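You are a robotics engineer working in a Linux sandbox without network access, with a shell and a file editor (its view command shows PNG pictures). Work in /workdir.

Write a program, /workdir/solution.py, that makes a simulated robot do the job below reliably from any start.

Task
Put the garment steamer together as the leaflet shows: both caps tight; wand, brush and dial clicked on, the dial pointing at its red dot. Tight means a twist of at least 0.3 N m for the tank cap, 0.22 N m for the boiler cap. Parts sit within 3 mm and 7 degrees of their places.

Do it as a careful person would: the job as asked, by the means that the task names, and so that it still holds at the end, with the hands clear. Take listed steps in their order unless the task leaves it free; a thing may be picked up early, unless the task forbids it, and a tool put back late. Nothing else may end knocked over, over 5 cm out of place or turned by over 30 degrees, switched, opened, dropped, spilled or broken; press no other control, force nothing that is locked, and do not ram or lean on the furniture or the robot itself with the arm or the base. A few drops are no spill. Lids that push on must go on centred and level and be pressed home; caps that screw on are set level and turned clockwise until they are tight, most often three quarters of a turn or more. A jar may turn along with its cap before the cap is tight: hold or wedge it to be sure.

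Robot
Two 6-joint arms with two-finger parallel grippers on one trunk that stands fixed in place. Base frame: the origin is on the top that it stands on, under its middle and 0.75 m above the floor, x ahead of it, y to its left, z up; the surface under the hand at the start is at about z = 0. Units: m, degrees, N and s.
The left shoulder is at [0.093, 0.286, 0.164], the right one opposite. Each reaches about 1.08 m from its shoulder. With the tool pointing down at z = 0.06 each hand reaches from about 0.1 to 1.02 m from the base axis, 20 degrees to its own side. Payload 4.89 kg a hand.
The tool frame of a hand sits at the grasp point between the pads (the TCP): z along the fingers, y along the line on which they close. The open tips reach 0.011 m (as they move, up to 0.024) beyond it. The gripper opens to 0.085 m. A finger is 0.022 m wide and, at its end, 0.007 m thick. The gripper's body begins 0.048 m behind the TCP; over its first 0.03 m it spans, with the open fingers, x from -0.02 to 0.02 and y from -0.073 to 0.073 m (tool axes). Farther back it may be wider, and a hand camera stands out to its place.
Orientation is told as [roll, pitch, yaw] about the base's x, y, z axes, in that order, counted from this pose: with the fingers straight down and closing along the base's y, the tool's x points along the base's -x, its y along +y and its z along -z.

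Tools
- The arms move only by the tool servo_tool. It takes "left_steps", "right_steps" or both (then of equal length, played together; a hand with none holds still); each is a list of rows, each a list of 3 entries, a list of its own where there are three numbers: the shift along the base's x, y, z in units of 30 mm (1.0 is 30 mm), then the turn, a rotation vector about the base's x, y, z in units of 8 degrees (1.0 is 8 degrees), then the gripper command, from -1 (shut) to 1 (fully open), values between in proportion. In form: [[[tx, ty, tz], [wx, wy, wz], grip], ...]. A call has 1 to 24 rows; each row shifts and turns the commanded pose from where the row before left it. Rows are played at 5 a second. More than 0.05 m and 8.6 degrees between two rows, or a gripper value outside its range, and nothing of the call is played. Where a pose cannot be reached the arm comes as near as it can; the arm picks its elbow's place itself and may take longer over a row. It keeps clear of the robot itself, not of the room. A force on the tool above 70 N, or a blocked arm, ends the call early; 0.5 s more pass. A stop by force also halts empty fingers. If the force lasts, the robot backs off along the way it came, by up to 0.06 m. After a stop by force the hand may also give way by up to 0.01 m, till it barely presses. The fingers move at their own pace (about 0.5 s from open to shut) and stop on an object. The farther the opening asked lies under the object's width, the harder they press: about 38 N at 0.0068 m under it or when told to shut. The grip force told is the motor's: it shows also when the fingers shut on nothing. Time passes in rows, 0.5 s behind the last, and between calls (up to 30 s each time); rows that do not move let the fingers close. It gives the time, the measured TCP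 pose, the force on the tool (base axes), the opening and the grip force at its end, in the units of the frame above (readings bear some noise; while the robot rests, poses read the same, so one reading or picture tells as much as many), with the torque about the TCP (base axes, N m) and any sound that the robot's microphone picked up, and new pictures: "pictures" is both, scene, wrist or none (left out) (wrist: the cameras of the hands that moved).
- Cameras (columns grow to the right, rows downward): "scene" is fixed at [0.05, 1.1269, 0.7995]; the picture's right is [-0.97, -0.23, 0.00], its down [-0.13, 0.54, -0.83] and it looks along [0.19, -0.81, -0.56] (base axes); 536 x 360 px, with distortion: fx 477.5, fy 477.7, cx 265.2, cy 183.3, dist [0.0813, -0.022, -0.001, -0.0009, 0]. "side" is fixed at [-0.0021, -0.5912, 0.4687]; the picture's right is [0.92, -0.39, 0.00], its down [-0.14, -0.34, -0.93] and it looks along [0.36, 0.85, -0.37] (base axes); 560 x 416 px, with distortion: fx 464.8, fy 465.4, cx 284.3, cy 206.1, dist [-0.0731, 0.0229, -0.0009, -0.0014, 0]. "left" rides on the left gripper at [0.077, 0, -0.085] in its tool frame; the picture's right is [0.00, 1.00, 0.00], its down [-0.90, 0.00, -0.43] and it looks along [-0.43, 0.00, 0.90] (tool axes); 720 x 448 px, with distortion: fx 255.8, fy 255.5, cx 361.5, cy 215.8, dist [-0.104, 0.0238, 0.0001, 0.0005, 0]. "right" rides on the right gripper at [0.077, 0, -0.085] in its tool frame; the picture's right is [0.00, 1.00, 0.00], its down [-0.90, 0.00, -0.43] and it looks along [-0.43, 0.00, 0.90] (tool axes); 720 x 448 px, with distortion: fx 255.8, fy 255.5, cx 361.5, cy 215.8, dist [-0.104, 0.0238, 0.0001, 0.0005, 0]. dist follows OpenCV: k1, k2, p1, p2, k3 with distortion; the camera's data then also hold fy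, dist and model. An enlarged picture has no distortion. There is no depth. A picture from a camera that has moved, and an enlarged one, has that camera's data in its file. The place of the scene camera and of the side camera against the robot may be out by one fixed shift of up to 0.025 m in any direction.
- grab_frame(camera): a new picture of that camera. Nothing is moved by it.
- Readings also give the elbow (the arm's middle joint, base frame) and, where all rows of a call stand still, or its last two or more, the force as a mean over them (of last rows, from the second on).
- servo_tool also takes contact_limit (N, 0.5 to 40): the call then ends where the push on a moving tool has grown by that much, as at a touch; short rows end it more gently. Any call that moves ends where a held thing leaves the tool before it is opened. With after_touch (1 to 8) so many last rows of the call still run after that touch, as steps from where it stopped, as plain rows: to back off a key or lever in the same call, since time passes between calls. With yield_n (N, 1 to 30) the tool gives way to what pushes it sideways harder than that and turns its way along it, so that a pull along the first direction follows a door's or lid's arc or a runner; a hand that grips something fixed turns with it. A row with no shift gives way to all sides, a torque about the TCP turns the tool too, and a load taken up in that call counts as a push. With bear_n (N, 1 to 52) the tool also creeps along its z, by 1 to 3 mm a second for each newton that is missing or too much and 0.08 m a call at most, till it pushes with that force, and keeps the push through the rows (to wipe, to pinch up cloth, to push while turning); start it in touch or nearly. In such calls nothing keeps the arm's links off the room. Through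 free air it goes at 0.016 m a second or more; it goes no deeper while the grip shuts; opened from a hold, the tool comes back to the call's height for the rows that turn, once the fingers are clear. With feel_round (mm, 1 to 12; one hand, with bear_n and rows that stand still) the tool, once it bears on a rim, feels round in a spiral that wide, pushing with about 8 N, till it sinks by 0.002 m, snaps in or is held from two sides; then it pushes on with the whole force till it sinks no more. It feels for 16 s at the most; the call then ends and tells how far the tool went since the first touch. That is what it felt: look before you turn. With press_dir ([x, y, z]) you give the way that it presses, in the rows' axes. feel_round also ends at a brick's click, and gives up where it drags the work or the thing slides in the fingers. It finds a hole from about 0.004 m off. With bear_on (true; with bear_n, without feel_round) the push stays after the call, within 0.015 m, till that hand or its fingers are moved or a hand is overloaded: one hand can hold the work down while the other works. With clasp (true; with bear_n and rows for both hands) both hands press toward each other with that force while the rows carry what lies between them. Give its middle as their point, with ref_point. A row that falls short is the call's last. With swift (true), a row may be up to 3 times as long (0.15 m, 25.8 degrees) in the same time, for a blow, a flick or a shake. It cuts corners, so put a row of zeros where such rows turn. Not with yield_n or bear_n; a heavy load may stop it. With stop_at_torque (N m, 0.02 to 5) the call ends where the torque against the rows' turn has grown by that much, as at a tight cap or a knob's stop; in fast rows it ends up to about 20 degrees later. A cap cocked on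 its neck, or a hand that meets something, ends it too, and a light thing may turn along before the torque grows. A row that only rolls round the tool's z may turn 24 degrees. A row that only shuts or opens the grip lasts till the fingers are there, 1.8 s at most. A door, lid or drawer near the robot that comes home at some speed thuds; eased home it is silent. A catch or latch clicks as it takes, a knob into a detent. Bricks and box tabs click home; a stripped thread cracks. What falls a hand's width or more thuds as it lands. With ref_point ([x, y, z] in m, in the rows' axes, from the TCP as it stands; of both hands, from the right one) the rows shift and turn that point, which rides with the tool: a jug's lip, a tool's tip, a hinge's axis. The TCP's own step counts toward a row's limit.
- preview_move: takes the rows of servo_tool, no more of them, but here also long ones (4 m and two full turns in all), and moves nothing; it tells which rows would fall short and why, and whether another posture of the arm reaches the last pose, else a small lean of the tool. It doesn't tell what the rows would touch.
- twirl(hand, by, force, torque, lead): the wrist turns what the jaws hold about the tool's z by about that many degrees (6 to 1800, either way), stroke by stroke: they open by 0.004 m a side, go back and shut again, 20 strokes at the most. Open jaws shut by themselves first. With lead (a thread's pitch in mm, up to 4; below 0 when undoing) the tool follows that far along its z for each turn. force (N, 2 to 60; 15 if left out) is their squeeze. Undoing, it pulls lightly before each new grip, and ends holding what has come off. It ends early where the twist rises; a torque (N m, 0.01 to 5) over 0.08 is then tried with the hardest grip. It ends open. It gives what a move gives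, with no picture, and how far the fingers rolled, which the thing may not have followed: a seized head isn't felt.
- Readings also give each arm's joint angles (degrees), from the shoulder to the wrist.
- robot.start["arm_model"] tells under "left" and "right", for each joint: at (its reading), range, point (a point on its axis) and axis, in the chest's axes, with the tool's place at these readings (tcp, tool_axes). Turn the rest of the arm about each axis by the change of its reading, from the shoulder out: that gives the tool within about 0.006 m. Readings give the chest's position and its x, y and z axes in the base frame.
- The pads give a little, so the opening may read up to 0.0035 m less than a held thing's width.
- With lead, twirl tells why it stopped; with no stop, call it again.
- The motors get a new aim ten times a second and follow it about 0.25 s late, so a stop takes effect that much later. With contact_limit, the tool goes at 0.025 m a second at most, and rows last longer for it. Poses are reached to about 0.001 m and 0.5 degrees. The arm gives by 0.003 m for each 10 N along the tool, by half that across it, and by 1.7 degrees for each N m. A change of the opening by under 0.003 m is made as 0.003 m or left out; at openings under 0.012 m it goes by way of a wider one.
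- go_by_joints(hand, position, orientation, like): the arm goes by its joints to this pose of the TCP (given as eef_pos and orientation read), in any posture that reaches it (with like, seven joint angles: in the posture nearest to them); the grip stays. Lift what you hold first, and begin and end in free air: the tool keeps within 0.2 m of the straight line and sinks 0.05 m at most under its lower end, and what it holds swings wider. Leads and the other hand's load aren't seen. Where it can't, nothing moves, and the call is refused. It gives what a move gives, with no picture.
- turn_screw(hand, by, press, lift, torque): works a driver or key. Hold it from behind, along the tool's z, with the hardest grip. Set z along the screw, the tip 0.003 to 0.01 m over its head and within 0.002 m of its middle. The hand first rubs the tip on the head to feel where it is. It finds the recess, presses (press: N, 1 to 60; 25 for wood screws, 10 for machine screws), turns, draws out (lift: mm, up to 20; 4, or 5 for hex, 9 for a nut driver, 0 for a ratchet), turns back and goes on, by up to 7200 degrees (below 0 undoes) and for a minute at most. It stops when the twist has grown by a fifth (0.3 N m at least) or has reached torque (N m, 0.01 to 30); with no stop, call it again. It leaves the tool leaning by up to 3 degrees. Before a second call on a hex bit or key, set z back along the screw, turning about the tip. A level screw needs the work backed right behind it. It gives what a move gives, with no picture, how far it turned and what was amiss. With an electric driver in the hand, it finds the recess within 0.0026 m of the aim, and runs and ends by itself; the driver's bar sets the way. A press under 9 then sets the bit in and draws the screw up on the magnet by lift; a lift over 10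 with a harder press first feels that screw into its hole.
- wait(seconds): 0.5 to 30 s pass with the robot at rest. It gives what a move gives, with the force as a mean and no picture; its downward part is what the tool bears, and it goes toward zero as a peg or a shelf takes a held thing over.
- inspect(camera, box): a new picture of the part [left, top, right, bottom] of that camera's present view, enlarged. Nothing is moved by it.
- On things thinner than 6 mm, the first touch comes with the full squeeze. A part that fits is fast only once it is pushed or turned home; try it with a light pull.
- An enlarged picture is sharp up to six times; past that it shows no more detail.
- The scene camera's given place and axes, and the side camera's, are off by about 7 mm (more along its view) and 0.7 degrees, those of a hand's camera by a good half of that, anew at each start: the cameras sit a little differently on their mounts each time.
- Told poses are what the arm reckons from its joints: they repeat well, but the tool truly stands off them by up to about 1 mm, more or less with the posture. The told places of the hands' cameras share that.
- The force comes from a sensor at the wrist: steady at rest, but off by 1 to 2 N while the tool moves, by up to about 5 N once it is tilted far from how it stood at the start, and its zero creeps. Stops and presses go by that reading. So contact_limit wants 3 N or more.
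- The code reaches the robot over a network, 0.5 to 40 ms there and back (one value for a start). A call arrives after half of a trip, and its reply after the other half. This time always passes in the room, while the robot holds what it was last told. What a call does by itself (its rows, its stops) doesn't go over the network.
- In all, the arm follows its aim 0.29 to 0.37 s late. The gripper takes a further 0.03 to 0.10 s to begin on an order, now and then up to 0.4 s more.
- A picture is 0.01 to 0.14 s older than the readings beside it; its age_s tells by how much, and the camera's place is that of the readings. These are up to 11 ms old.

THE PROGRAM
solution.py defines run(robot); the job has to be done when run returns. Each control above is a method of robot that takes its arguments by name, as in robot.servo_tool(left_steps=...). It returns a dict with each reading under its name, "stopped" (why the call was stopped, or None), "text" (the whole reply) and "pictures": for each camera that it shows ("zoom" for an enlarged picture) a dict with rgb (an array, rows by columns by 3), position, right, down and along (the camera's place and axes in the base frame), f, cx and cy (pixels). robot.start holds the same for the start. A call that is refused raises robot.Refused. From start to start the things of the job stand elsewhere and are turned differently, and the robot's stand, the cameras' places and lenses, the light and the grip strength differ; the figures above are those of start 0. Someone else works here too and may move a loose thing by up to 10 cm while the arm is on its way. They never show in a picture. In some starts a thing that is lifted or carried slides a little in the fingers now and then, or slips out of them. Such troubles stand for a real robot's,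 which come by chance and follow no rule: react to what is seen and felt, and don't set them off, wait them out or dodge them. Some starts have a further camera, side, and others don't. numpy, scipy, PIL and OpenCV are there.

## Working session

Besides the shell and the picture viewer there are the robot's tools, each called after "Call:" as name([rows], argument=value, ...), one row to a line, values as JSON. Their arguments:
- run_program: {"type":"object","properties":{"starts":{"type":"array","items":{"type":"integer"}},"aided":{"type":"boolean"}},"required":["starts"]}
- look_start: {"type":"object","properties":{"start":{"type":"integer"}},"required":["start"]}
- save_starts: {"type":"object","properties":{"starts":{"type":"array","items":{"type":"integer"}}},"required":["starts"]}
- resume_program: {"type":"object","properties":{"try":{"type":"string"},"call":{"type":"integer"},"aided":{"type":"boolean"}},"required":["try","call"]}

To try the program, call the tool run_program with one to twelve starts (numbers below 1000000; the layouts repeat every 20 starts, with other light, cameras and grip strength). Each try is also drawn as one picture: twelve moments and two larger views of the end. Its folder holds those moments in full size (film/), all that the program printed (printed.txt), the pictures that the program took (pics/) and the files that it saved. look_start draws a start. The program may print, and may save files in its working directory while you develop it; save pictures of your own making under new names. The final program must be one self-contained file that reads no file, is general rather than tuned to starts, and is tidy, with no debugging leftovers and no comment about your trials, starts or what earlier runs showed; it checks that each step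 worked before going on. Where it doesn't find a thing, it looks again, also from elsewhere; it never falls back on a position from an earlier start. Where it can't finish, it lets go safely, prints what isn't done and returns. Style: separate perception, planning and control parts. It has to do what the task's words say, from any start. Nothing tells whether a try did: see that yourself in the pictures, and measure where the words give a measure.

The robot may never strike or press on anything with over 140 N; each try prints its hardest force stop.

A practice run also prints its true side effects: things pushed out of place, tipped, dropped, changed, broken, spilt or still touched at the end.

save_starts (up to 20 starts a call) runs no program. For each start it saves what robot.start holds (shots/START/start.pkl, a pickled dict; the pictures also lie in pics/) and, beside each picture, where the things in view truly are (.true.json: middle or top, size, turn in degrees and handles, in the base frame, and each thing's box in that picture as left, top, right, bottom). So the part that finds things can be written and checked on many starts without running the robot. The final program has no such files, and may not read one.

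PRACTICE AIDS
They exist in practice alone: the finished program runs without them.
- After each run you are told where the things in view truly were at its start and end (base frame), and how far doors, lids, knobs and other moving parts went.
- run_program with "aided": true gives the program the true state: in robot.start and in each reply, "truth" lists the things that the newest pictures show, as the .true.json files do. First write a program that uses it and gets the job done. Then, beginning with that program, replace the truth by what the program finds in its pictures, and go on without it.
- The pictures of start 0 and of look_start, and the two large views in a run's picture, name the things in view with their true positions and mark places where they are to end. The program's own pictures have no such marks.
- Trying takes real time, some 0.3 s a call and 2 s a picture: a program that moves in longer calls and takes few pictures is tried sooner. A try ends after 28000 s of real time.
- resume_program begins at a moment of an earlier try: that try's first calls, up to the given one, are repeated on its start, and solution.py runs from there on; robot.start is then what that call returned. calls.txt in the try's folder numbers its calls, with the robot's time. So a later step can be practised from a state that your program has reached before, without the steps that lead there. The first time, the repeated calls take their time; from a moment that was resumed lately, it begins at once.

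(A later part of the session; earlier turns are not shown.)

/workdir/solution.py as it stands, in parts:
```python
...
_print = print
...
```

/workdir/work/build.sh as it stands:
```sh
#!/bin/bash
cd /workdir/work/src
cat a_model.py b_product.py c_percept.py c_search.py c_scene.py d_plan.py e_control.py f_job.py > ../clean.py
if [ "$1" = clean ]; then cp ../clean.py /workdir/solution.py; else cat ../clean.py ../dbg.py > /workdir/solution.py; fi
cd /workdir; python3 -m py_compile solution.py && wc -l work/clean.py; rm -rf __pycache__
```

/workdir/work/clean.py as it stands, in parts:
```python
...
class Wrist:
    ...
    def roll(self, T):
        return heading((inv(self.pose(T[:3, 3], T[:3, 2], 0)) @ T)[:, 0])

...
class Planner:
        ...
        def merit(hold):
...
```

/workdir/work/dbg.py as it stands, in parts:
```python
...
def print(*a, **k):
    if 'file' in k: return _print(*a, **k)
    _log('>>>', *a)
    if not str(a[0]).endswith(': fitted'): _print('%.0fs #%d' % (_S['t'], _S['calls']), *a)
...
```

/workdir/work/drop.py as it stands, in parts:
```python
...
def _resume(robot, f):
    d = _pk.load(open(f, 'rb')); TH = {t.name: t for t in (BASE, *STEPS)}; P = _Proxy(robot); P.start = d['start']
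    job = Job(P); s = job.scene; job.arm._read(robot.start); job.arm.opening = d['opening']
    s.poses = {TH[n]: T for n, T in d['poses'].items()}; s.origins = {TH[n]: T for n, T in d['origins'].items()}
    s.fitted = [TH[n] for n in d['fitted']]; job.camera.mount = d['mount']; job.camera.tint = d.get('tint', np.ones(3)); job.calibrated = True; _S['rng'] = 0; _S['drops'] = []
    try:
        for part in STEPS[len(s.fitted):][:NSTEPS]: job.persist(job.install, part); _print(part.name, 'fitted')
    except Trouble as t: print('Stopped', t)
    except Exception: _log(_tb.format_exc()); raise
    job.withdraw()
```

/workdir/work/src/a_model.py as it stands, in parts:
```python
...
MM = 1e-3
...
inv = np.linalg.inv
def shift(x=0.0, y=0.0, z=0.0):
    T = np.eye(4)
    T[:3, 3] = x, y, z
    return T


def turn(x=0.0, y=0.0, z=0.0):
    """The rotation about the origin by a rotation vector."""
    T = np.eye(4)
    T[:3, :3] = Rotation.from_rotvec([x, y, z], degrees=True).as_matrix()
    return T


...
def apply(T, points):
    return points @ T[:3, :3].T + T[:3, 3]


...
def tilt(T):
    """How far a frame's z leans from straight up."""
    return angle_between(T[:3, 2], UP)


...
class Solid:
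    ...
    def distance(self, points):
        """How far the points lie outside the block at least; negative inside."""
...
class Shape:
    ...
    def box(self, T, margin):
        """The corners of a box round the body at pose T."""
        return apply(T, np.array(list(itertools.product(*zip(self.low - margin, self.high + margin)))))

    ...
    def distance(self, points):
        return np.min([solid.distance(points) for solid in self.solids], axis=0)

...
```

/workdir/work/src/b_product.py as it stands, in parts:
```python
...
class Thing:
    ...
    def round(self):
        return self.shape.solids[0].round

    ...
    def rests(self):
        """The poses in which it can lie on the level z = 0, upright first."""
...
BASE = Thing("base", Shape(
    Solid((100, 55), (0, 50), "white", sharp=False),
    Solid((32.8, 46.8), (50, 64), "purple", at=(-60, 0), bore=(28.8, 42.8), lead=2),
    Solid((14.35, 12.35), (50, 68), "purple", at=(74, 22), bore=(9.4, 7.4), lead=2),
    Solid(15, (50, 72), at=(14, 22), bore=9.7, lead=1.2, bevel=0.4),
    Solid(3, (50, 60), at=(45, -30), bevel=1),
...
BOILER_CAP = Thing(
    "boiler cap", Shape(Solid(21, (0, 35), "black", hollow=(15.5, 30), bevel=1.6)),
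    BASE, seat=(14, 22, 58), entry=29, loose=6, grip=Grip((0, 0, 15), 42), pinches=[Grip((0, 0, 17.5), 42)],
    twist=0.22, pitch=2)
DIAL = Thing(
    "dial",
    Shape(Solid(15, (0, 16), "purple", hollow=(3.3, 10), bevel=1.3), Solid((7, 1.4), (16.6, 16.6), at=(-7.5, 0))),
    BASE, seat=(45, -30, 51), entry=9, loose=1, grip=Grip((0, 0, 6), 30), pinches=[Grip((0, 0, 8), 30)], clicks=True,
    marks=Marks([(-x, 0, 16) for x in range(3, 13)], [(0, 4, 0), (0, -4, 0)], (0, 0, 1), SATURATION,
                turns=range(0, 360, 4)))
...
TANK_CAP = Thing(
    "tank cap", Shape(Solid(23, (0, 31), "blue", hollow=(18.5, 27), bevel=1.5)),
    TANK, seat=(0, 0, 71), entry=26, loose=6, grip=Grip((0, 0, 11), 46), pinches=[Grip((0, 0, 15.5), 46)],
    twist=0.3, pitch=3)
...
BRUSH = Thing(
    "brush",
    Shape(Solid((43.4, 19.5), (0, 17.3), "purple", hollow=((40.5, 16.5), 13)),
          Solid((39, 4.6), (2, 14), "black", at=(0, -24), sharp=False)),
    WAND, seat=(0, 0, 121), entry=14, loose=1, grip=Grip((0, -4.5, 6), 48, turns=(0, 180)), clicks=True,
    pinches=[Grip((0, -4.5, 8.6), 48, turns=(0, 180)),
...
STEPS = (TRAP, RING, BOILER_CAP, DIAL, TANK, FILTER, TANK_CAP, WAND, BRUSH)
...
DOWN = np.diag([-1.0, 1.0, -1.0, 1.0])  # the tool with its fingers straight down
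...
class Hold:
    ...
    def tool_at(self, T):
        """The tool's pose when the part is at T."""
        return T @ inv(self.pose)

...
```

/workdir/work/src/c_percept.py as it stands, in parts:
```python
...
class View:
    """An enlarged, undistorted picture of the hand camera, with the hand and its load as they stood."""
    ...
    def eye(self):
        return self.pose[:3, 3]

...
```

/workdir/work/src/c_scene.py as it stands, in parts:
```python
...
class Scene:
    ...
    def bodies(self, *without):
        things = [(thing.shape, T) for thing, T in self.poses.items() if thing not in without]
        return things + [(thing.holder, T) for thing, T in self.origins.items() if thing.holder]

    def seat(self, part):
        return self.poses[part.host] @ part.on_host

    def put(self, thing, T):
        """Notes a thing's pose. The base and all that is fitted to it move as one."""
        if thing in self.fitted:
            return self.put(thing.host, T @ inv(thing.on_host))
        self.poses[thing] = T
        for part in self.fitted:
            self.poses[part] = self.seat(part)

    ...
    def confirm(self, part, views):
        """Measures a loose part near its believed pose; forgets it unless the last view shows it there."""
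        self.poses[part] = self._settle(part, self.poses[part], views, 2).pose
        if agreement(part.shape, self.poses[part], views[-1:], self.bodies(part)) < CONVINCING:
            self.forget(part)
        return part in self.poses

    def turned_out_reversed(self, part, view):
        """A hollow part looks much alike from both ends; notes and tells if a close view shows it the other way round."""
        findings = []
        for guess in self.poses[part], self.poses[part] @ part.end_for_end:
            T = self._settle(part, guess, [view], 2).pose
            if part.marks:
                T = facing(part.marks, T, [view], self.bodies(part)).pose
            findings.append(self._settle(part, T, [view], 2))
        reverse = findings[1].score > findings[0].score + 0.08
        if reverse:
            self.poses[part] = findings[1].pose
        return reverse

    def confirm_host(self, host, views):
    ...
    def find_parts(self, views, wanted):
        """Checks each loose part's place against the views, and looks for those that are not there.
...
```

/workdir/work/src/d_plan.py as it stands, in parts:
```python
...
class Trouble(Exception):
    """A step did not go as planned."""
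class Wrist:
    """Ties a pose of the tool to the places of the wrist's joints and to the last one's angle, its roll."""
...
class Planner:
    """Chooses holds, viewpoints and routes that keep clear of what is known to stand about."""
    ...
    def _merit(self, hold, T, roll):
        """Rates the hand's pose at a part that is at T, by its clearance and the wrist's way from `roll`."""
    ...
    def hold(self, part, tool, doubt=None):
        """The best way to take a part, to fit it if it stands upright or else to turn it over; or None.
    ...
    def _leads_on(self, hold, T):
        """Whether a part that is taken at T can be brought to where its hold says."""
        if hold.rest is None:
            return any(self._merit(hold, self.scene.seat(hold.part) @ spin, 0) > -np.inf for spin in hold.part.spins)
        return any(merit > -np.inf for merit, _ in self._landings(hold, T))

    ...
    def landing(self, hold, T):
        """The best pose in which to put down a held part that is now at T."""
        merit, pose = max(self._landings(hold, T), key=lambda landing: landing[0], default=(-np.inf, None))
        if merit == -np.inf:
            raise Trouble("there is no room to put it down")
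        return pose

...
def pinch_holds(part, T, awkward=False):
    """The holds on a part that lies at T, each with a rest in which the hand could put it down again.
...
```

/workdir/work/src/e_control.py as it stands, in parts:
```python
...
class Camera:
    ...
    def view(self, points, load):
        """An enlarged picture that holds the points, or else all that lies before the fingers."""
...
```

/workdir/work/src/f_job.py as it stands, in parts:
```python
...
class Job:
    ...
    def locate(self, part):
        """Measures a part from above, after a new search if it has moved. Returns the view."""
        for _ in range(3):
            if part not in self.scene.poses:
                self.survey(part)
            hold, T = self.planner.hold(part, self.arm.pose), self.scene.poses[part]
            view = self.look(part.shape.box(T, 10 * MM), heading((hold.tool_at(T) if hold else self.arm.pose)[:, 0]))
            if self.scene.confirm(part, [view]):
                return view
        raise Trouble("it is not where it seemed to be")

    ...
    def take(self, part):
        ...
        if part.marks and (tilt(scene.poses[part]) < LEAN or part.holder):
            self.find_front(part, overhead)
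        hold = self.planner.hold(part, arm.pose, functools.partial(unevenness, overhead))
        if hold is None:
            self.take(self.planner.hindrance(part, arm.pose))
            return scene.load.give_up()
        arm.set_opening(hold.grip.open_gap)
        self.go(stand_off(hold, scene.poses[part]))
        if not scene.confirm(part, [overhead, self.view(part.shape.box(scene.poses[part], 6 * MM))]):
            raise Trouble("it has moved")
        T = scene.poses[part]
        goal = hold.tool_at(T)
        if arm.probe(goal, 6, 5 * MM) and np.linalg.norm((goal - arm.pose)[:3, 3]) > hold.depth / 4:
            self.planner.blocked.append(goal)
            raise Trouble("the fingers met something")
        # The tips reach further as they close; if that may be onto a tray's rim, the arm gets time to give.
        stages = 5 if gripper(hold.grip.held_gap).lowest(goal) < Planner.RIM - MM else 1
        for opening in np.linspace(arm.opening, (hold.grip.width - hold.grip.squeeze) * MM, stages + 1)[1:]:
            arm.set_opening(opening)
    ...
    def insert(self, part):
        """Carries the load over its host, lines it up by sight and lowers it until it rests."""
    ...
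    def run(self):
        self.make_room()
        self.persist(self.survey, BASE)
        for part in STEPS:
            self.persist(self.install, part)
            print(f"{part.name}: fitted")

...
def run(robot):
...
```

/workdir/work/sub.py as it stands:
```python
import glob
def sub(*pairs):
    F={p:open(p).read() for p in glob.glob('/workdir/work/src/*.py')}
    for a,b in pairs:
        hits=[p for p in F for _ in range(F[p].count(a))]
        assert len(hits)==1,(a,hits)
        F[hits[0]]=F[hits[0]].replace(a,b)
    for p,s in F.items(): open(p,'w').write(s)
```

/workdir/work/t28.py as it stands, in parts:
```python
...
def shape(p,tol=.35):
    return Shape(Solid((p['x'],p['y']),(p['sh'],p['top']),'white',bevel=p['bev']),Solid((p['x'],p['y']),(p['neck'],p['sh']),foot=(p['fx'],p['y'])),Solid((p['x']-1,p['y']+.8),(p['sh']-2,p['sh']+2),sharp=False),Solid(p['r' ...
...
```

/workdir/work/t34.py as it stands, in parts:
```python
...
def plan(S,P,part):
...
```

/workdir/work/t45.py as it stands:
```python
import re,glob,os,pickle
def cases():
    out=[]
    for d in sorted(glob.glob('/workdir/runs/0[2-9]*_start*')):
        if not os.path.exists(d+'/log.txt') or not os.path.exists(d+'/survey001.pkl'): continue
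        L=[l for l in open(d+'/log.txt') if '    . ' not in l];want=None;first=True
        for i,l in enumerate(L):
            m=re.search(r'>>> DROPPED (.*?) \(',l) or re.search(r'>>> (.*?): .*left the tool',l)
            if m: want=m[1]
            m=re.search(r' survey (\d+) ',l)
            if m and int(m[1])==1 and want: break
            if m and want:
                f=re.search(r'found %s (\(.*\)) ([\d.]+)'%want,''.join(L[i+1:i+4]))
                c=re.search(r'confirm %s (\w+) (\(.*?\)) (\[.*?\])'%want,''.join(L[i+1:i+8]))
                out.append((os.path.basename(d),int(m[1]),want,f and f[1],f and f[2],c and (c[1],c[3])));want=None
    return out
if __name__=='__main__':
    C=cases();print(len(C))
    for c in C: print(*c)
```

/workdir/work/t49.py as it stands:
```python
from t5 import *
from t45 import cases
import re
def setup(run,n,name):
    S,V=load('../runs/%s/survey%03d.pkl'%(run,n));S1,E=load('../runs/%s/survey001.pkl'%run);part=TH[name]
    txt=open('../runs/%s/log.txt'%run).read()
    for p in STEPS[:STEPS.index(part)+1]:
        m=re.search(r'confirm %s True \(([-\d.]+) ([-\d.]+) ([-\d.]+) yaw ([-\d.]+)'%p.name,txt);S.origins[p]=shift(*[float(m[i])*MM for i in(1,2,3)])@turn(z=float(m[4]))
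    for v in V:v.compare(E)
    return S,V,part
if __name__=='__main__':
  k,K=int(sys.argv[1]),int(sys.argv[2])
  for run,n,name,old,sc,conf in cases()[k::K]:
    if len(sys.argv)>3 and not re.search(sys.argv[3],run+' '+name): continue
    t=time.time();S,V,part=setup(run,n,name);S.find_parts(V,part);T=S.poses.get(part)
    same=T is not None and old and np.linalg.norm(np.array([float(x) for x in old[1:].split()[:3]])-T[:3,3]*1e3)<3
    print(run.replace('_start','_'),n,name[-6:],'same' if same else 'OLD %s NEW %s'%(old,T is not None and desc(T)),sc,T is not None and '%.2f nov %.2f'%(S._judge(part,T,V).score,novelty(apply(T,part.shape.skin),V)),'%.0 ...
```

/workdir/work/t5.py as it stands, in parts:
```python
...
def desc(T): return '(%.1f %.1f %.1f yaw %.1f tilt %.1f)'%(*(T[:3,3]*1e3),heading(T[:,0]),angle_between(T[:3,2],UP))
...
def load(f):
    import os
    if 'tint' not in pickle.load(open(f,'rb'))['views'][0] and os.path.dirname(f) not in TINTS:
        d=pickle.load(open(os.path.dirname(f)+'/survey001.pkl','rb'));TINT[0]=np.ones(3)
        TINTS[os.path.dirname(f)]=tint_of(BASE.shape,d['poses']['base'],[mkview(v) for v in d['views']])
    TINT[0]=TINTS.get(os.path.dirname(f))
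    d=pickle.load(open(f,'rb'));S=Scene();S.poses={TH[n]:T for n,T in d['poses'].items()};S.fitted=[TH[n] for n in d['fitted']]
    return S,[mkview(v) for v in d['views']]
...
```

```bash
cd /workdir/work; cat > /tmp/ed.py <<'E'
import sys; sys.path.insert(0,'/workdir/work')
from sub import sub
sub(
('''    def turned_out_reversed(self, part, view):
        """A hollow part looks much alike from both ends; notes and tells if a close view shows it the other way round."""
        findings = []
''','''    def check_ends(self, part, view):
        """Whether a hollow part that may have fallen lies the way round that was believed; if not, that is noted."""
        if part not in self.origins or not part.shape.solids[0].hollow:
            return True
        findings = []
'''),
('''        reverse = findings[1].score > findings[0].score + 0.08
        if reverse:
            self.poses[part] = findings[1].pose
        return reverse
''','''        if findings[1].score < findings[0].score + 0.05:
            return True
        self.poses[part] = findings[1].pose
        return False
'''),
('''            if self.scene.confirm(part, [view]):
''','''            self.scene.check_ends(part, view)
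            if self.scene.confirm(part, [view]):
'''),
('''        if not scene.confirm(part, [overhead, self.view(part.shape.box(scene.poses[part], 6 * MM))]):
            raise Trouble("it has moved")
''','''        close = self.view(part.shape.box(scene.poses[part], 6 * MM))
        if not (scene.check_ends(part, close) and scene.confirm(part, [overhead, close])):
            raise Trouble("it does not lie as it seemed to")
'''))
E
python3 /tmp/ed.py; ./build.sh; sed -i 's/job.calibrated = True/job.first_views = _first(f)/' drop.py; cat >> drop.py <<'E'
def _first(f):
    d = _pk.load(open(f.rsplit('/', 1)[0] + '/survey001.pkl', 'rb'))
    return [View(dict(rgb=cv2.imdecode(v['png'], 1), f=v['focal'][0], fy=v['focal'][1], cx=v['centre'][0], cy=v['centre'][1], position=v['pose'][:3, 3], right=v['pose'][:3, 0], down=v['pose'][:3, 1], along=v['pose'][:3, 2]), np.eye(4), v['tint'], []) for v in d['views']]
E
sleep 420; cat /tmp/a.txt | sed 's/yaw //g; s/tilt //g'
```

```text
1849 work/clean.py
051_150 41 r tank same 0.64 0.64 nov 0.03 78s
051_150 81 brush same 0.77 0.76 nov 0.92 72s
051_153 76 brush same 0.67 0.67 nov 0.79 58s
056_101 4 e trap same 0.64 0.64 nov 0.92 36s
056_101 73 wand same 0.72 0.71 nov 0.82 104s
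056_102 4 e trap OLD (340.0 -107.4 10.4 89.5 83.0) NEW (100.9 83.7 8.2 -9.7 83.0) 0.52 0.55 nov 0.92 31s
056_103 4 e trap OLD None NEW (197.1 217.4 8.5 173.3 83.0) None 0.55 nov 0.58 26s
056_104 16 l ring same 0.66 0.65 nov 0.73 65s
```

```bash
cd /workdir/work; export OMP_NUM_THREADS=1; timeout 570 python3 t49.py 21 1 '039_start1(19 w|2[0147])|044_start136 b|049_start131' 2>&1 | sed 's/yaw //g; s/tilt //g'; tail -n +9 /tmp/a.txt | sed 's/yaw //g; s/tilt //g'
```

```text
039_119 72 wand same 0.48 0.57 nov 0.73 178s
039_120 69 wand same 0.45 0.47 nov 0.53 173s
039_121 42 r tank OLD None NEW (420.7 318.2 28.2 91.5 60.0) None 0.49 nov 0.63 138s
056_104 36 dial same 0.6 0.53 nov 0.29 31s
056_105 4 e trap same 0.59 0.59 nov 0.84 30s
056_105 70 wand same 0.53 0.53 nov 0.71 175s
056_106 20 er cap same 0.5 0.49 nov 0.81 41s
056_107 29 dial OLD (373.2 -100.2 19.3 180.0 175.6) NEW (233.8 134.8 14.9 -89.5 90.0) 0.72 0.62 nov 0.55 29s
056_111 4 e trap OLD (442.8 -329.3 34.1 100.6 120.0) NEW (222.9 149.3 8.6 -93.1 83.0) 0.4 0.61 nov 0.74 31s
```

```bash
cd /workdir/work; cat > t51.py <<'E'
from t49 import *
from t34 import plan
def planner(S,run):
    start=pickle.load(open('/workdir/shots/%d/start.pkl'%(int(run.split('start')[1])%20),'rb'));return Planner(S,Wrist(start,'right'))
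if __name__=='__main__':
  S,V,part=setup('056_start107',29,'dial');P=planner(S,'056_start107')
  S.find_parts(V,part);T=S.poses[part];print(desc(T),desc(S.poses[BASE]),desc(inv(S.poses[BASE])@T));print(plan(S,P,part))
  for part in (DIAL,BOILER_CAP,TANK_CAP,BRUSH):
    keep=S.poses[part];S.origins.setdefault(part,keep)
    for i,rest in enumerate(part.rests[1:]):
      for xy,yaw in (((.42,.05),0),((.42,.05),70),((.2,-.02),130)):
        S.poses[part]=shift(*xy)@turn(z=yaw)@rest;print(part.name,i+1,xy,yaw,[s.split(' ->')[0] for s in plan(S,P,part)])
    S.poses[part]=keep
E
python3 t51.py
```

```text
(233.8 134.8 14.9 yaw -89.5 tilt 90.0) (223.5 55.7 0.2 yaw -179.3 tilt 0.0) (-11.2 -78.9 14.7 yaw 89.8 tilt 90.0)
['(0, 0, 8) l18 d27 -> (295.3 -135.8 18.9 yaw 90.0 tilt 90.0)', '(0, 0, 8) l54 d15 -> (449.9 100.0 0.0 yaw -30.0 tilt 0.0)', '(0, 0, 6) l0 d11 fit']
dial 1 (0.42, 0.05) 0 ['X']
dial 1 (0.42, 0.05) 70 ['X']
dial 1 (0.2, -0.02) 130 ['X']
dial 2 (0.42, 0.05) 0 ['(0, 0, 8) l9 d28', '(0, 0, 8) l54 d15', '(0, 0, 6) l0 d11 fit']
dial 2 (0.42, 0.05) 70 ['(0, 0, 8) l9 d28', '(0, 0, 8) l54 d15', '(0, 0, 6) l0 d11 fit']
dial 2 (0.2, -0.02) 130 ['X']
dial 3 (0.42, 0.05) 0 ['(0, 0, 8) l9 d28', '(0, 0, 8) l54 d14', '(0, 0, 6) l0 d11 fit']
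dial 3 (0.42, 0.05) 70 ['(0, 0, 8) l9 d28', '(0, 0, 8) l54 d14', '(0, 0, 6) l0 d11 fit']
dial 3 (0.2, -0.02) 130 ['X']
boiler cap 1 (0.42, 0.05) 0 ['X']
boiler cap 1 (0.42, 0.05) 70 ['X']
boiler cap 1 (0.2, -0.02) 130 ['X']
boiler cap 2 (0.42, 0.05) 0 ['(0, 0, 17.5) l30 d25', '(0, 0, 17.5) l36 d38', '(0, 0, 15) l0 d20 fit']
boiler cap 2 (0.42, 0.05) 70 ['(0, 0, 17.5) l18 d37', '(0, 0, 17.5) l54 d37', '(0, 0, 15) l0 d20 fit']
boiler cap 2 (0.2, -0.02) 130 ['X']
boiler cap 3 (0.42, 0.05) 0 ['(0, 0, 17.5) l30 d25', '(0, 0, 17.5) l36 d38', '(0, 0, 15) l0 d20 fit']
boiler cap 3 (0.42, 0.05) 70 ['(0, 0, 17.5) l18 d37', '(0, 0, 17.5) l54 d37', '(0, 0, 15) l0 d20 fit']
boiler cap 3 (0.2, -0.02) 130 ['X']
tank cap 1 (0.42, 0.05) 0 ['X']
tank cap 1 (0.42, 0.05) 70 ['X']
tank cap 1 (0.2, -0.02) 130 ['X']
tank cap 2 (0.42, 0.05) 0 ['(0, 0, 15.5) l17 d26', '(0, 0, 15.5) l54 d33', '(0, 0, 11) l0 d20 fit']
tank cap 2 (0.42, 0.05) 70 ['(0, 0, 15.5) l18 d39', '(0, 0, 15.5) l36 d35', '(0, 0, 11) l0 d20 fit']
tank cap 2 (0.2, -0.02) 130 ['X']
tank cap 3 (0.42, 0.05) 0 ['(0, 0, 15.5) l17 d26', '(0, 0, 15.5) l54 d33', '(0, 0, 11) l0 d20 fit']
tank cap 3 (0.42, 0.05) 70 ['(0, 0, 15.5) l18 d39', '(0, 0, 15.5) l36 d35', '(0, 0, 11) l0 d20 fit']
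tank cap 3 (0.2, -0.02) 130 ['X']
brush 1 (0.42, 0.05) 0 ['X']
brush 1 (0.42, 0.05) 70 ['(0, -4.5, 8.6) l36 d21', '(0, -4.5, 8.6) l54 d21', '(0, -4.5, 6) l0 d11 fit']
brush 1 (0.2, -0.02) 130 ['(32, -4.5, 8.6) l36 d15', '(0, -4.5, 8.6) l54 d21', '(0, -4.5, 6) l0 d11 fit']
brush 2 (0.42, 0.05) 0 ['(0, -4.5, 8.6) l9 d56', '(0, -4.5, 8.6) l54 d21', '(0, -4.5, 6) l0 d11 fit']
brush 2 (0.42, 0.05) 70 ['(0, -4.5, 8.6) l9 d56', '(0, -4.5, 8.6) l54 d21', '(0, -4.5, 6) l0 d11 fit']
brush 2 (0.2, -0.02) 130 ['(-34, 0, 8.6) l9 d24', '(0, -4.5, 8.6) l54 d21', '(0, -4.5, 6) l0 d11 fit']
brush 3 (0.42, 0.05) 0 ['(-34, 0, 8.6) l36 d30', '(0, -4.5, 8.6) l54 d21', '(0, -4.5, 6) l0 d11 fit']
brush 3 (0.42, 0.05) 70 ['X']
brush 3 (0.2, -0.02) 130 ['X']
brush 4 (0.42, 0.05) 0 ['(0, -4.5, 8.6) l9 d56', '(0, -4.5, 8.6) l54 d21', '(0, -4.5, 6) l0 d11 fit']
brush 4 (0.42, 0.05) 70 ['(0, -4.5, 8.6) l9 d56', '(0, -4.5, 8.6) l54 d21', '(0, -4.5, 6) l0 d11 fit']
brush 4 (0.2, -0.02) 130 ['(34, 0, 8.6) l9 d24', '(0, -4.5, 8.6) l54 d21', '(0, -4.5, 6) l0 d11 fit']
brush 5 (0.42, 0.05) 0 ['X']
brush 5 (0.42, 0.05) 70 ['X']
brush 5 (0.2, -0.02) 130 ['X']
```

```bash
cd /workdir/work; cat > t52.py <<'E'
from t51 import *
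S,V,part=setup('056_start107',29,'dial');P=planner(S,'056_start107')
for part in (DIAL,BOILER_CAP,TANK_CAP):
    keep=S.poses.get(part,S.origins.get(part));S.origins.setdefault(part,keep)
    fitted=S.fitted[:]; S.fitted=[p for p in fitted if p is not part]
    T=S.poses[part]=shift(.42,.05)@part.rests[1];H=pinch_holds(part,T);m=[P._merit(h,T,0) for h in H]
    print(part.name,desc(T),len(H),sum(x>-np.inf for x in m),sum(P._leads_on(h,T) for h,x in zip(H,m) if x>-np.inf),collections.Counter((round(180-tilt(h.tool_at(T))),round(tilt(h.rest)),round(h.depth*1e3)) for h in H))
    S.poses[part]=keep;S.fitted=fitted
E
python3 t52.py
```

```text
dial (420.0 50.0 16.6 yaw 180.0 tilt 180.0) 32 7 0 Counter({(45, 90, 14): 16, (36, 90, 15): 16})
boiler cap (420.0 50.0 35.0 yaw 180.0 tilt 180.0) 48 8 0 Counter({(54, 90, 39): 16, (45, 90, 39): 16, (36, 90, 39): 16})
tank cap (420.0 50.0 31.0 yaw 180.0 tilt 180.0) 48 8 0 Counter({(54, 90, 36): 16, (45, 90, 35): 16, (36, 90, 34): 16})
```

```bash
cd /workdir/work; cat > /tmp/ed.py <<'E'
import sys; sys.path.insert(0,'/workdir/work')
from sub import sub
sub(
('''                merit += max((self._merit(later, pose, roll) for later in sequels), default=-np.inf)
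''','''                merit += max([detour, *(self._merit(later, pose, roll) for later in sequels)])
'''),
('''                   if later.rights and self._leads_on(later, T)]
''','''                   if later.rights and self._leads_on(later, T)]
        detour = -30 if tilt(T) > 135 else -np.inf  # from upside down, lying on any side is a step forward
'''))
E
python3 /tmp/ed.py; ./build.sh
cat > t53.py <<'E'
from t51 import *
import random
def plan(S,P,part):
    seq=[]
    for i in range(5):
        h=P.hold(part,shift(.3,0,.2)@DOWN)
        if h is None: return 'X%d'%i
        if h.rest is None: return 'ok%d'%i
        S.poses[part]=P.landing(h,S.poses[part])
    return 'loop'
def free(S,part,T):
    p=apply(T,part.shape.skin);return all(sh.distance(apply(inv(X),p)).min()>1e-3 for sh,X in S.bodies(part))
def world(lay,part):
    run='051_start%d'%lay;S,V=load('../runs/%s/survey001.pkl'%run);txt=open('../runs/%s/log.txt'%run).read()
    for p in STEPS:
        m=re.search(r'confirm %s True \(([-\d.]+) ([-\d.]+) ([-\d.]+) yaw ([-\d.]+)'%p.name,txt)
        S.poses[p]=shift(*[float(m[i])*MM for i in(1,2,3)])@turn(z=float(m[4]))
        if STEPS.index(p)<=STEPS.index(part): S.origins[p]=S.poses[p]
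    S.fitted=list(STEPS[:STEPS.index(part)]);S.put(BASE,S.poses[BASE]);return S,planner(S,run)
if __name__=='__main__':
  N=int(sys.argv[1])
  for name in sys.argv[2:]:
    part=TH[name];rng=np.random.default_rng(1)
    for kind in ('flipped','side'):
      res=[];t=time.time()
      for k in range(N):
        S,P=world([143,144,145,146,147,148,149,150,152,153,154][k%11],part)
        while True:
            a,b=S.origins[part][:2,3],S.seat(part)[:2,3];xy=a+(b-a)*rng.uniform(0,1)+rng.normal(0,.04,2)
            rest=part.rests[1] if kind=='flipped' else part.rests[2+rng.integers(len(part.rests)-2)]
            T=shift(*xy)@turn(z=rng.uniform(0,360))@shift(*-apply(rest,part.shape.middle)[:2])@rest
            if free(S,part,T): break
        S.poses[part]=T;res.append(plan(S,P,part))
      print(name,kind,*res,'%.0fs'%(time.time()-t),flush=True)
E
export OMP_NUM_THREADS=1; (timeout 560 python3 t53.py 11 dial 'boiler cap' 'tank cap' > /tmp/a.txt 2>&1 &); timeout 560 python3 t53.py 11 'limescale trap' brush 'water tank' filter; cat /tmp/a.txt
```

```text
1850 work/clean.py
limescale trap flipped ok2 X0 ok2 X0 ok1 ok2 ok2 ok2 ok2 ok1 X0 139s
limescale trap side ok0 ok1 ok1 ok1 ok1 ok1 ok1 ok1 ok1 ok0 X0 97s
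brush flipped ok3 X0 ok3 ok3 X0 ok3 ok3 X0 ok3 ok2 ok2 52s
dial flipped X0 ok3 X0 X0 X0 X0 ok3 X0 ok3 ok3 X0 29s
dial side ok2 ok2 ok2 ok2 ok2 ok1 ok2 ok2 ok2 ok1 ok2 27s
boiler cap flipped ok3 ok2 ok3 ok2 ok3 ok3 ok3 X0 ok2 ok3 ok3 62s
boiler cap side ok2 ok1 ok2 ok2 ok2 ok2 ok2 ok2 ok2 ok1 ok2 44s
tank cap flipped ok3 ok3 X0 ok3 ok3 ok3 ok3 ok2 ok3 ok3 ok2 78s
tank cap side ok2 ok2 ok1 ok1 ok2 ok2 ok2 ok2 ok2 ok2 ok2 44s
```

```bash
cd /workdir/work; cat > /tmp/ed.py <<'E'
import sys; sys.path.insert(0,'/workdir/work')
from sub import sub
sub(
('''            if merit > -np.inf and not hold.rights:
                merit += max([detour, *(self._merit(later, pose, roll) for later in sequels)])
''','''            if merit > -np.inf and not advances:
                merit += max((self._merit(later, pose, roll) for later in sequels), default=-np.inf)
'''),
('''        sequels = [later for later in ([] if hold.rights else pinch_holds(part, rest))
                   if later.rights and self._leads_on(later, T)]
        detour = -30 if tilt(T) > 135 else -np.inf  # from upside down, lying on any side is a step forward
''','''        sequels = [later for later in ([] if advances else pinch_holds(part, rest))
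                   if later.advances(rest) and later.advances(T) and self._leads_on(later, T)]
'''),
('''        part, roll = hold.part, self.wrist.roll(hold.tool_at(T))
''','''        part, roll, advances = hold.part, self.wrist.roll(hold.tool_at(T)), hold.advances(T)
'''),
('''        """The poses in which a held part could be put down as its hold says, each with its merit."""
''','''        """The poses in which a held part could be put down as its hold says, each with its merit.

        If that brings it no nearer to upright, it must lie so that the next hold can.
        """
'''),
('''        """Of these holds, one that sets a fallen part upright, or else lays it where that can be done next."""
        merits = [self._merit(hold, T, roll) + 40 * hold.rights + 20 * (hold.rest is None) + hold.depth / MM / 2
''','''        """Of these holds, one that turns a fallen part towards upright, or else lays it where that can be done next."""
        merits = [self._merit(hold, T, roll) + 40 * hold.advances(T) + 20 * (hold.rest is None) + hold.depth / MM / 2
'''),
('''else 23) and tilt(rest) < 135:''','''else 23) and not (turned and tilt(rest) > 135):'''),
('''    def tool_at(self, T):''','''    def advances(self, T):
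        """Whether a part that is taken at T is left upright, or at least nearer to that."""
        return self.rights or tilt(self.rest) < tilt(T) - 45

    def tool_at(self, T):'''))
E
python3 /tmp/ed.py; ./build.sh; awk 'length>120' clean.py
export OMP_NUM_THREADS=1; (timeout 560 python3 t53.py 11 dial 'boiler cap' 'limescale trap' > /tmp/a.txt 2>&1 &); timeout 560 python3 t53.py 8 brush 'water tank' filter; cat /tmp/a.txt
```

```text
1856 work/clean.py
brush flipped ok4 X0 ok3 ok3 X0 ok3 ok3 ok4 55s
brush side X0 X0 ok2 X0 X0 ok2 ok2 ok1 297s
water tank flipped ok4 ok4 ok4 ok3 ok4 ok3 ok4 ok3 65s
water tank side X0 ok2 X0 ok2 ok2 ok2 ok2 ok2 122s
dial flipped ok4 ok3 ok4 ok4 ok4 X0 ok3 X0 ok3 ok3 ok4 118s
dial side ok2 ok2 ok2 ok2 ok2 ok1 ok2 ok2 ok2 ok1 ok2 37s
boiler cap flipped ok4 ok2 ok3 ok4 ok3 ok4 ok3 ok4 ok3 ok4 ok3 170s
boiler cap side ok2 ok1 ok2 ok2 ok2 ok2 ok2 ok2 ok2 ok1 ok2 49s
```

```bash
cd /workdir/work; cat > /tmp/ed.py <<'E'
import sys; sys.path.insert(0,'/workdir/work')
from sub import sub
sub(('if later.advances(rest) and later.advances(T) and self._leads_on(later, T)]','if later.advances(rest) and self._leads_on(later, shift(*T[:2, 3]) @ rest)]'))
E
python3 /tmp/ed.py
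cat > bauto.sh <<'E'
#!/bin/bash
# bauto.sh RUNPREFIX nsteps : resume at any staged drop of these runs
cd /workdir/work; ./build.sh; cat drop.py >> ../solution.py
cat >> ../solution.py <<F
NSTEPS=$2
def run(robot):
    import glob, re
    hits = [(abs(float(m[1]) - robot.start['t']), '%s/state_%s.pkl' % (d, m[2])) for d in glob.glob('/workdir/runs/$1*') for m in re.finditer(r'([\d.]+) #(\d+) >>> DROPPED', open(d + '/log.txt').read())]
    _print(min(hits)); _resume(robot, min(hits)[1])
F
E
chmod +x bauto.sh; ./bauto.sh 056_ 1; cp -r src src_v10
```

```text
1856 work/clean.py
```

Call:
resume_program(try="056_start102", call=41)

```text
start 102: the program ran to its end; ended at 162 s after 44 calls; force stops 0; side effects: none; picture: runs/057_start102/film.png
truly, at the start (base frame, m): steamer base middle [0.294, 0.108, 0.036], turned -108.0 degrees; limescale trap middle [0.245, 0.328, 0.032], turned -90.0 degrees; seal ring middle [0.217, -0.1, 0.008], turned -90.0 degrees; water tank middle [0.415, 0.3, 0.045], turned -90.0 degrees; filter cartridge middle [0.33, 0.326, 0.039], turned -90.0 degrees; boiler cap middle [0.289, -0.1, 0.022], turned -90.0 degrees; steam dial middle [0.211, 0.282, 0.012], turned -140.0 degrees; tank cap middle [0.285, 0.28, 0.02], turned -90.0 degrees; steam wand middle [0.425, -0.1, 0.072], turned -90.0 degrees; fabric brush middle [0.357, -0.1, 0.013], turned -90.0 degrees; steamer leaflet middle [0.69, 0.108, 0.3], turned -90.0 degrees; front flap middle [0.57, 0.533, 0.295], turned to 0.0 degrees (shut 0.0, open 90.0); front flap middle [0.575, 0.523, 0.379], turned to 0.0 degrees (shut 0.0, open 90.0); front flap middle [0.572, 0.537, 0.211], turned to 0.0 degrees (shut 0.0, open 90.0); dust flap middle [0.73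, -0.003, 0.132], turned to 0.0 degrees (shut 0.0, open 60.0); front flap middle [0.569, 0.506, 0.462], turned to 0.0 degrees (shut 0.0, open 90.0)
truly, at the end (base frame, m): steamer base middle [0.294, 0.108, 0.036], turned -108.0 degrees; limescale trap middle [0.311, 0.089, 0.06], turned -17.0 degrees; seal ring middle [0.217, -0.1, 0.008], turned -90.0 degrees; water tank middle [0.415, 0.3, 0.045], turned -90.0 degrees; filter cartridge middle [0.33, 0.326, 0.039], turned -90.0 degrees; boiler cap middle [0.289, -0.1, 0.022], turned -90.0 degrees; steam dial middle [0.211, 0.282, 0.012], turned -140.0 degrees; tank cap middle [0.285, 0.28, 0.02], turned -90.0 degrees; steam wand middle [0.425, -0.1, 0.072], turned -90.0 degrees; fabric brush middle [0.357, -0.1, 0.013], turned -90.0 degrees; wand tray middle [0.325, -0.1, 0.011], turned -90.0 degrees; tank tray middle [0.325, 0.3, 0.012], turned -90.0 degrees; front flap middle [0.579, 0.165, 0.127], turned to 0.0 degrees (shut 0.0, open 90.0); front flap middle [0.573, 0.166, 0.043], turned to 0.0 degrees (shut 0.0, open 90.0); steamer leaflet middle [0.69, 0.108, 0.3], turned -90.0 degrees; bagged black top middle [0.307, -0.334, 0.014], turned -92.0 degrees
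truly, parts that move: front flap turns from 0 (shut) to 90 (open) degrees: 0 at the start, 0 to 0 on the way, 0 at the end; front flap turns from 0 (shut) to 90 (open) degrees: 0 at the start, 0 to 0 on the way, 0 at the end; front flap turns from 0 (shut) to 90 (open) degrees: 0 at the start, 0 to 0 on the way, 0 at the end; dust flap turns from 0 (shut) to 60 (open) degrees: 0 at the start, 0 to 0 on the way, 0 at the end; front flap turns from 0 (shut) to 90 (open) degrees: 0 at the start, 0 to 0 on the way, 0 at the end; front flap turns from 0 (shut) to 90 (open) degrees: 0 at the start, 0 to 0 on the way, 0 at the end; front flap turns from 0 (shut) to 90 (open) degrees: 0 at the start, 0 to 0 on the way, 0 at the end; front flap turns from 0 (shut) to 90 (open) degrees: 0 at the start, 0 to 0 on the way, 0 at the end
(0.0, '/workdir/runs/056_start102/state_41.pkl')
limescale trap fitted
```

Call:
resume_program(try="056_start103", call=41)

```text
start 103: the program ran to its end; ended at 205 s after 65 calls; force stops 0; side effects: none; picture: runs/058_start103/film.png
truly, at the start (base frame, m): steamer base middle [0.204, 0.108, 0.036], turned 23.0 degrees; limescale trap middle [0.245, 0.328, 0.032], turned -90.0 degrees; seal ring middle [0.224, -0.094, 0.008], turned -176.0 degrees; water tank middle [0.415, 0.3, 0.045], turned -90.0 degrees; filter cartridge middle [0.33, 0.326, 0.039], turned -90.0 degrees; boiler cap middle [0.291, -0.052, 0.022], turned -17.0 degrees; steam dial middle [0.211, 0.282, 0.012], turned -140.0 degrees; tank cap middle [0.285, 0.28, 0.02], turned -90.0 degrees; steam wand middle [0.433, -0.088, 0.072], turned -94.0 degrees; fabric brush middle [0.364, -0.083, 0.013], turned -94.0 degrees; front flap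 middle [0.57, 0.533, 0.295], turned to 0.0 degrees (shut 0.0, open 90.0); front flap middle [0.572, 0.537, 0.211], turned to 0.0 degrees (shut 0.0, open 90.0); front flap middle [0.575, 0.523, 0.379], turned to 0.0 degrees (shut 0.0, open 90.0); front flap middle [0.578, 0.54, 0.127], turned to 0.0 degrees (shut 0.0, open 90.0); steamer leaflet middle [0.69, 0.108, 0.3], turned -90.0 degrees; front flap middle [0.569, 0.506, 0.462], turned to 0.0 degrees (shut 0.0, open 90.0)
truly, at the end (base frame, m): steamer base middle [0.204, 0.108, 0.036], turned 23.0 degrees; limescale trap middle [0.207, 0.134, 0.06], turned 175.0 degrees; seal ring middle [0.224, -0.094, 0.008], turned -176.0 degrees; water tank middle [0.415, 0.3, 0.045], turned -90.0 degrees; filter cartridge middle [0.33, 0.326, 0.039], turned -90.0 degrees; boiler cap middle [0.291, -0.052, 0.022], turned -17.0 degrees; steam dial middle [0.211, 0.282, 0.012], turned -140.0 degrees; tank cap middle [0.285, 0.28, 0.02], turned -90.0 degrees; steam wand middle [0.433, -0.088, 0.072], turned -94.0 degrees; fabric brush middle [0.364, -0.083, 0.013], turned -94.0 degrees; wand tray middle [0.333, -0.081, 0.011], turned -94.0 degrees; tank tray middle [0.325, 0.3, 0.012], turned -90.0 degrees; front flap middle [0.579, 0.165, 0.127], turned to 0.0 degrees (shut 0.0, open 90.0); front flap middle [0.573, 0.166, 0.043], turned to 0.0 degrees (shut 0.0, open 90.0); bagged navy top middle [0.317, 0.527, 0.032], turned -88.0 degrees
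truly, parts that move: front flap turns from 0 (shut) to 90 (open) degrees: 0 at the start, 0 to 0 on the way, 0 at the end; front flap turns from 0 (shut) to 90 (open) degrees: 0 at the start, 0 to 0 on the way, 0 at the end; front flap turns from 0 (shut) to 90 (open) degrees: 0 at the start, 0 to 0 on the way, 0 at the end; front flap turns from 0 (shut) to 90 (open) degrees: 0 at the start, 0 to 0 on the way, 0 at the end; front flap turns from 0 (shut) to 90 (open) degrees: 0 at the start, 0 to 0 on the way, 0 at the end; front flap turns from 0 (shut) to 90 (open) degrees: 0 at the start, 0 to 0 on the way, 0 at the end; front flap turns from 0 (shut) to 90 (open) degrees: 0 at the start, 0 to 0 on the way, 0 at the end; dust flap turns from 0 (shut) to 60 (open) degrees: 0 at the start, 0 to 0 on the way, 0 at the end
(0.0, '/workdir/runs/056_start103/state_41.pkl')
limescale trap fitted
```

Call:
resume_program(try="056_start111", call=41)

```text
start 111: the program ran to its end; ended at 228 s after 64 calls; force stops 0; side effects: none; picture: runs/059_start111/film.png
truly, at the start (base frame, m): steamer base middle [0.206, 0.009, 0.036], turned 173.0 degrees; limescale trap middle [0.245, 0.228, 0.032], turned -90.0 degrees; seal ring middle [0.224, -0.187, 0.008], turned -90.0 degrees; water tank middle [0.415, 0.2, 0.045], turned -90.0 degrees; filter cartridge middle [0.33, 0.226, 0.039], turned -90.0 degrees; boiler cap middle [0.296, -0.188, 0.022], turned -90.0 degrees; steam dial middle [0.211, 0.182, 0.012], turned -140.0 degrees; tank cap middle [0.285, 0.18, 0.02], turned -90.0 degrees; steam wand middle [0.432, -0.188, 0.072], turned -90.0 degrees; fabric brush middle [0.364, -0.188, 0.013], turned -90.0 degrees; front flap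 middle [0.575, 0.423, 0.379], turned to 0.0 degrees (shut 0.0, open 90.0); front flap middle [0.569, 0.406, 0.462], turned to 0.0 degrees (shut 0.0, open 90.0); front flap middle [0.57, 0.433, 0.295], turned to 0.0 degrees (shut 0.0, open 90.0); front flap middle [0.569, 0.398, 0.546], turned to 0.0 degrees (shut 0.0, open 90.0); front flap middle [0.572, 0.437, 0.211], turned to 0.0 degrees (shut 0.0, open 90.0); mailer box middle [0.723, 0.421, 0.377], turned -91.0 degrees
truly, at the end (base frame, m): steamer base middle [0.206, 0.009, 0.036], turned 173.0 degrees; limescale trap middle [0.208, 0.002, 0.062], turned -135.0 degrees; seal ring middle [0.224, -0.187, 0.008], turned -90.0 degrees; water tank middle [0.415, 0.2, 0.045], turned -90.0 degrees; filter cartridge middle [0.33, 0.226, 0.039], turned -90.0 degrees; boiler cap middle [0.296, -0.188, 0.022], turned -90.0 degrees; steam dial middle [0.211, 0.182, 0.012], turned -140.0 degrees; tank cap middle [0.285, 0.18, 0.02], turned -90.0 degrees; steam wand middle [0.432, -0.188, 0.072], turned -90.0 degrees; fabric brush middle [0.364, -0.188, 0.013], turned -90.0 degrees; wand tray middle [0.332, -0.188, 0.011], turned -90.0 degrees; tank tray middle [0.325, 0.2, 0.012], turned -90.0 degrees; front flap middle [0.579, 0.065, 0.127], turned to 0.0 degrees (shut 0.0, open 90.0); front flap middle [0.573, 0.066, 0.043], turned to 0.0 degrees (shut 0.0, open 90.0)
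truly, parts that move: front flap turns from 0 (shut) to 90 (open) degrees: 0 at the start, 0 to 0 on the way, 0 at the end; front flap turns from 0 (shut) to 90 (open) degrees: 0 at the start, 0 to 0 on the way, 0 at the end; front flap turns from 0 (shut) to 90 (open) degrees: 0 at the start, 0 to 0 on the way, 0 at the end; front flap turns from 0 (shut) to 90 (open) degrees: 0 at the start, 0 to 0 on the way, 0 at the end; front flap turns from 0 (shut) to 90 (open) degrees: 0 at the start, 0 to 0 on the way, 0 at the end; front flap turns from 0 (shut) to 90 (open) degrees: 0 at the start, 0 to 0 on the way, 0 at the end; front flap turns from 0 (shut) to 90 (open) degrees: 0 at the start, 0 to 0 on the way, 0 at the end; front flap turns from 0 (shut) to 90 (open) degrees: 0 at the start, 0 to 0 on the way, 0 at the end
(0.0, '/workdir/runs/056_start111/state_41.pkl')
140s #27 limescale trap: it is not properly in the fingers
206s #55 limescale trap: there is no room to put it down
208s #56 limescale trap: there is no room to put it down
211s #57 limescale trap: there is no room to put it down
213s #58 limescale trap: there is no room to put it down
216s #59 limescale trap: there is no room to put it down
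218s #60 Stopped gave up on the limescale trap
```

Call:
resume_program(try="056_start104", call=168)

```text
start 104: the program ran to its end; ended at 462 s after 60 calls; force stops 0; side effects: none; picture: runs/060_start104/film.png
truly, at the start (base frame, m): steamer base middle [0.304, 0.106, 0.036], turned -64.0 degrees; limescale trap middle [0.245, 0.328, 0.032], turned -90.0 degrees; seal ring middle [0.225, -0.084, 0.008], turned -89.0 degrees; water tank middle [0.415, 0.3, 0.045], turned -90.0 degrees; filter cartridge middle [0.33, 0.326, 0.039], turned -90.0 degrees; boiler cap middle [0.297, -0.083, 0.022], turned -89.0 degrees; steam dial middle [0.211, 0.282, 0.012], turned -140.0 degrees; tank cap middle [0.285, 0.28, 0.02], turned -90.0 degrees; steam wand middle [0.433, -0.081, 0.072], turned -89.0 degrees; fabric brush middle [0.364, -0.082, 0.013], turned -89.0 degrees; front flap middle [0.575, 0.523, 0.379], turned to 0.0 degrees (shut 0.0, open 90.0); front flap middle [0.57, 0.533, 0.295], turned to 0.0 degrees (shut 0.0, open 90.0); front flap middle [0.569, 0.506, 0.462], turned to 0.0 degrees (shut 0.0, open 90.0); steamer leaflet middle [0.69, 0.108, 0.3], turned -90.0 degrees; front flap middle [0.572, 0.537, 0.211], turned to 0.0 degrees (shut 0.0, open 90.0); front flap middle [0.579, 0.165, 0.127], turned to 0.0 degrees (shut 0.0, open 90.0)
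truly, at the end (base frame, m): steamer base middle [0.304, 0.105, 0.036], turned -65.0 degrees; limescale trap middle [0.329, 0.102, 0.06], turned -105.0 degrees; seal ring middle [0.33, 0.101, 0.054], turned -104.0 degrees; water tank middle [0.415, 0.3, 0.045], turned -90.0 degrees; filter cartridge middle [0.33, 0.326, 0.039], turned -90.0 degrees; boiler cap middle [0.33, 0.101, 0.075], turned 98.0 degrees; steam dial middle [0.295, 0.051, 0.059], turned -65.0 degrees; tank cap middle [0.285, 0.28, 0.02], turned -90.0 degrees; steam wand middle [0.433, -0.081, 0.072], turned -89.0 degrees; fabric brush middle [0.364, -0.082, 0.013], turned -89.0 degrees; wand tray middle [0.333, -0.082, 0.011], turned -89.0 degrees; tank tray middle [0.325, 0.3, 0.012], turned -90.0 degrees; front flap middle [0.579, 0.165, 0.127], turned to 0.0 degrees (shut 0.0, open 90.0); front flap middle [0.573, 0.166, 0.043], turned to 0.0 degrees (shut 0.0, open 90.0); steamer leaflet middle [0.69, 0.108, 0.3], turned -90.0 degrees; bagged black top middle [0.307, -0.334, 0.014], turned -92.0 degrees
truly, parts that move: front flap turns from 0 (shut) to 90 (open) degrees: 0 at the start, 0 to 0 on the way, 0 at the end; front flap turns from 0 (shut) to 90 (open) degrees: 0 at the start, 0 to 0 on the way, 0 at the end; front flap turns from 0 (shut) to 90 (open) degrees: 0 at the start, 0 to 0 on the way, 0 at the end; front flap turns from 0 (shut) to 90 (open) degrees: 0 at the start, 0 to 0 on the way, 0 at the end; front flap turns from 0 (shut) to 90 (open) degrees: 0 at the start, 0 to 0 on the way, 0 at the end; front flap turns from 0 (shut) to 90 (open) degrees: 0 at the start, 0 to 0 on the way, 0 at the end; front flap turns from 0 (shut) to 90 (open) degrees: 0 at the start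, 0 to 0 on the way, 0 at the end; dust flap turns from 0 (shut) to 60 (open) degrees: 0 at the start, 0 to 0 on the way, 0 at the end
(0.0, '/workdir/runs/056_start104/state_168.pkl')
dial fitted
```

Call:
resume_program(try="056_start106", call=91)

```text
start 106: the program ran to its end; ended at 364 s after 83 calls; force stops 0; side effects: none; picture: runs/061_start106/film.png
truly, at the start (base frame, m): steamer base middle [0.306, 0.1, 0.036], turned -57.0 degrees; limescale trap middle [0.245, 0.328, 0.032], turned -90.0 degrees; seal ring middle [0.217, -0.1, 0.008], turned -90.0 degrees; water tank middle [0.415, 0.3, 0.045], turned -90.0 degrees; filter cartridge middle [0.33, 0.326, 0.039], turned -90.0 degrees; boiler cap middle [0.289, -0.1, 0.022], turned -90.0 degrees; steam dial middle [0.211, 0.282, 0.012], turned -140.0 degrees; tank cap middle [0.285, 0.28, 0.02], turned -90.0 degrees; steam wand middle [0.425, -0.1, 0.072], turned -90.0 degrees; fabric brush middle [0.357, -0.1, 0.013], turned -90.0 degrees; front flap middle [0.575, 0.523, 0.379], turned to 0.0 degrees (shut 0.0, open 90.0); front flap middle [0.569, 0.506, 0.462], turned to 0.0 degrees (shut 0.0, open 90.0); front flap middle [0.57, 0.533, 0.295], turned to 0.0 degrees (shut 0.0, open 90.0); steamer leaflet middle [0.69, 0.108, 0.3], turned -90.0 degrees; front flap middle [0.572, 0.537, 0.211], turned to 0.0 degrees (shut 0.0, open 90.0); front flap middle [0.569, 0.498, 0.546], turned to 0.0 degrees (shut 0.0, open 90.0)
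truly, at the end (base frame, m): steamer base middle [0.306, 0.1, 0.036], turned -57.0 degrees; limescale trap middle [0.332, 0.1, 0.06], turned -108.0 degrees; seal ring middle [0.333, 0.1, 0.054], turned -127.0 degrees; water tank middle [0.415, 0.3, 0.045], turned -90.0 degrees; filter cartridge middle [0.33, 0.326, 0.039], turned -90.0 degrees; boiler cap middle [0.332, 0.1, 0.075], turned 89.0 degrees; steam dial middle [0.211, 0.282, 0.012], turned -140.0 degrees; tank cap middle [0.285, 0.28, 0.02], turned -90.0 degrees; steam wand middle [0.422, -0.1, 0.072], turned -90.0 degrees; fabric brush middle [0.354, -0.1, 0.013], turned -90.0 degrees; front flap middle [0.579, 0.165, 0.127], turned to 0.0 degrees (shut 0.0, open 90.0); tank tray middle [0.325, 0.3, 0.012], turned -90.0 degrees; wand tray middle [0.322, -0.1, 0.011], turned -90.0 degrees; front flap middle [0.573, 0.166, 0.043], turned to 0.0 degrees (shut 0.0, open 90.0); steamer leaflet middle [0.69, 0.108, 0.3], turned -90.0 degrees; mailer box lid middle [0.728, 0.164, 0.166], turned to -0.0 degrees (shut 0.0, open 112.0)
truly, parts that move: front flap turns from 0 (shut) to 90 (open) degrees: 0 at the start, 0 to 0 on the way, 0 at the end; front flap turns from 0 (shut) to 90 (open) degrees: 0 at the start, 0 to 0 on the way, 0 at the end; front flap turns from 0 (shut) to 90 (open) degrees: 0 at the start, 0 to 0 on the way, 0 at the end; front flap turns from 0 (shut) to 90 (open) degrees: 0 at the start, 0 to 0 on the way, 0 at the end; front flap turns from 0 (shut) to 90 (open) degrees: 0 at the start, 0 to 0 on the way, 0 at the end; front flap turns from 0 (shut) to 90 (open) degrees: 0 at the start, 0 to 0 on the way, 0 at the end; front flap turns from 0 (shut) to 90 (open) degrees: 0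 at the start, 0 to 0 on the way, 0 at the end; dust flap turns from 0 (shut) to 60 (open) degrees: 0 at the start, 0 to 0 on the way, 0 at the end
(0.0, '/workdir/runs/056_start106/state_91.pkl')
boiler cap fitted
```

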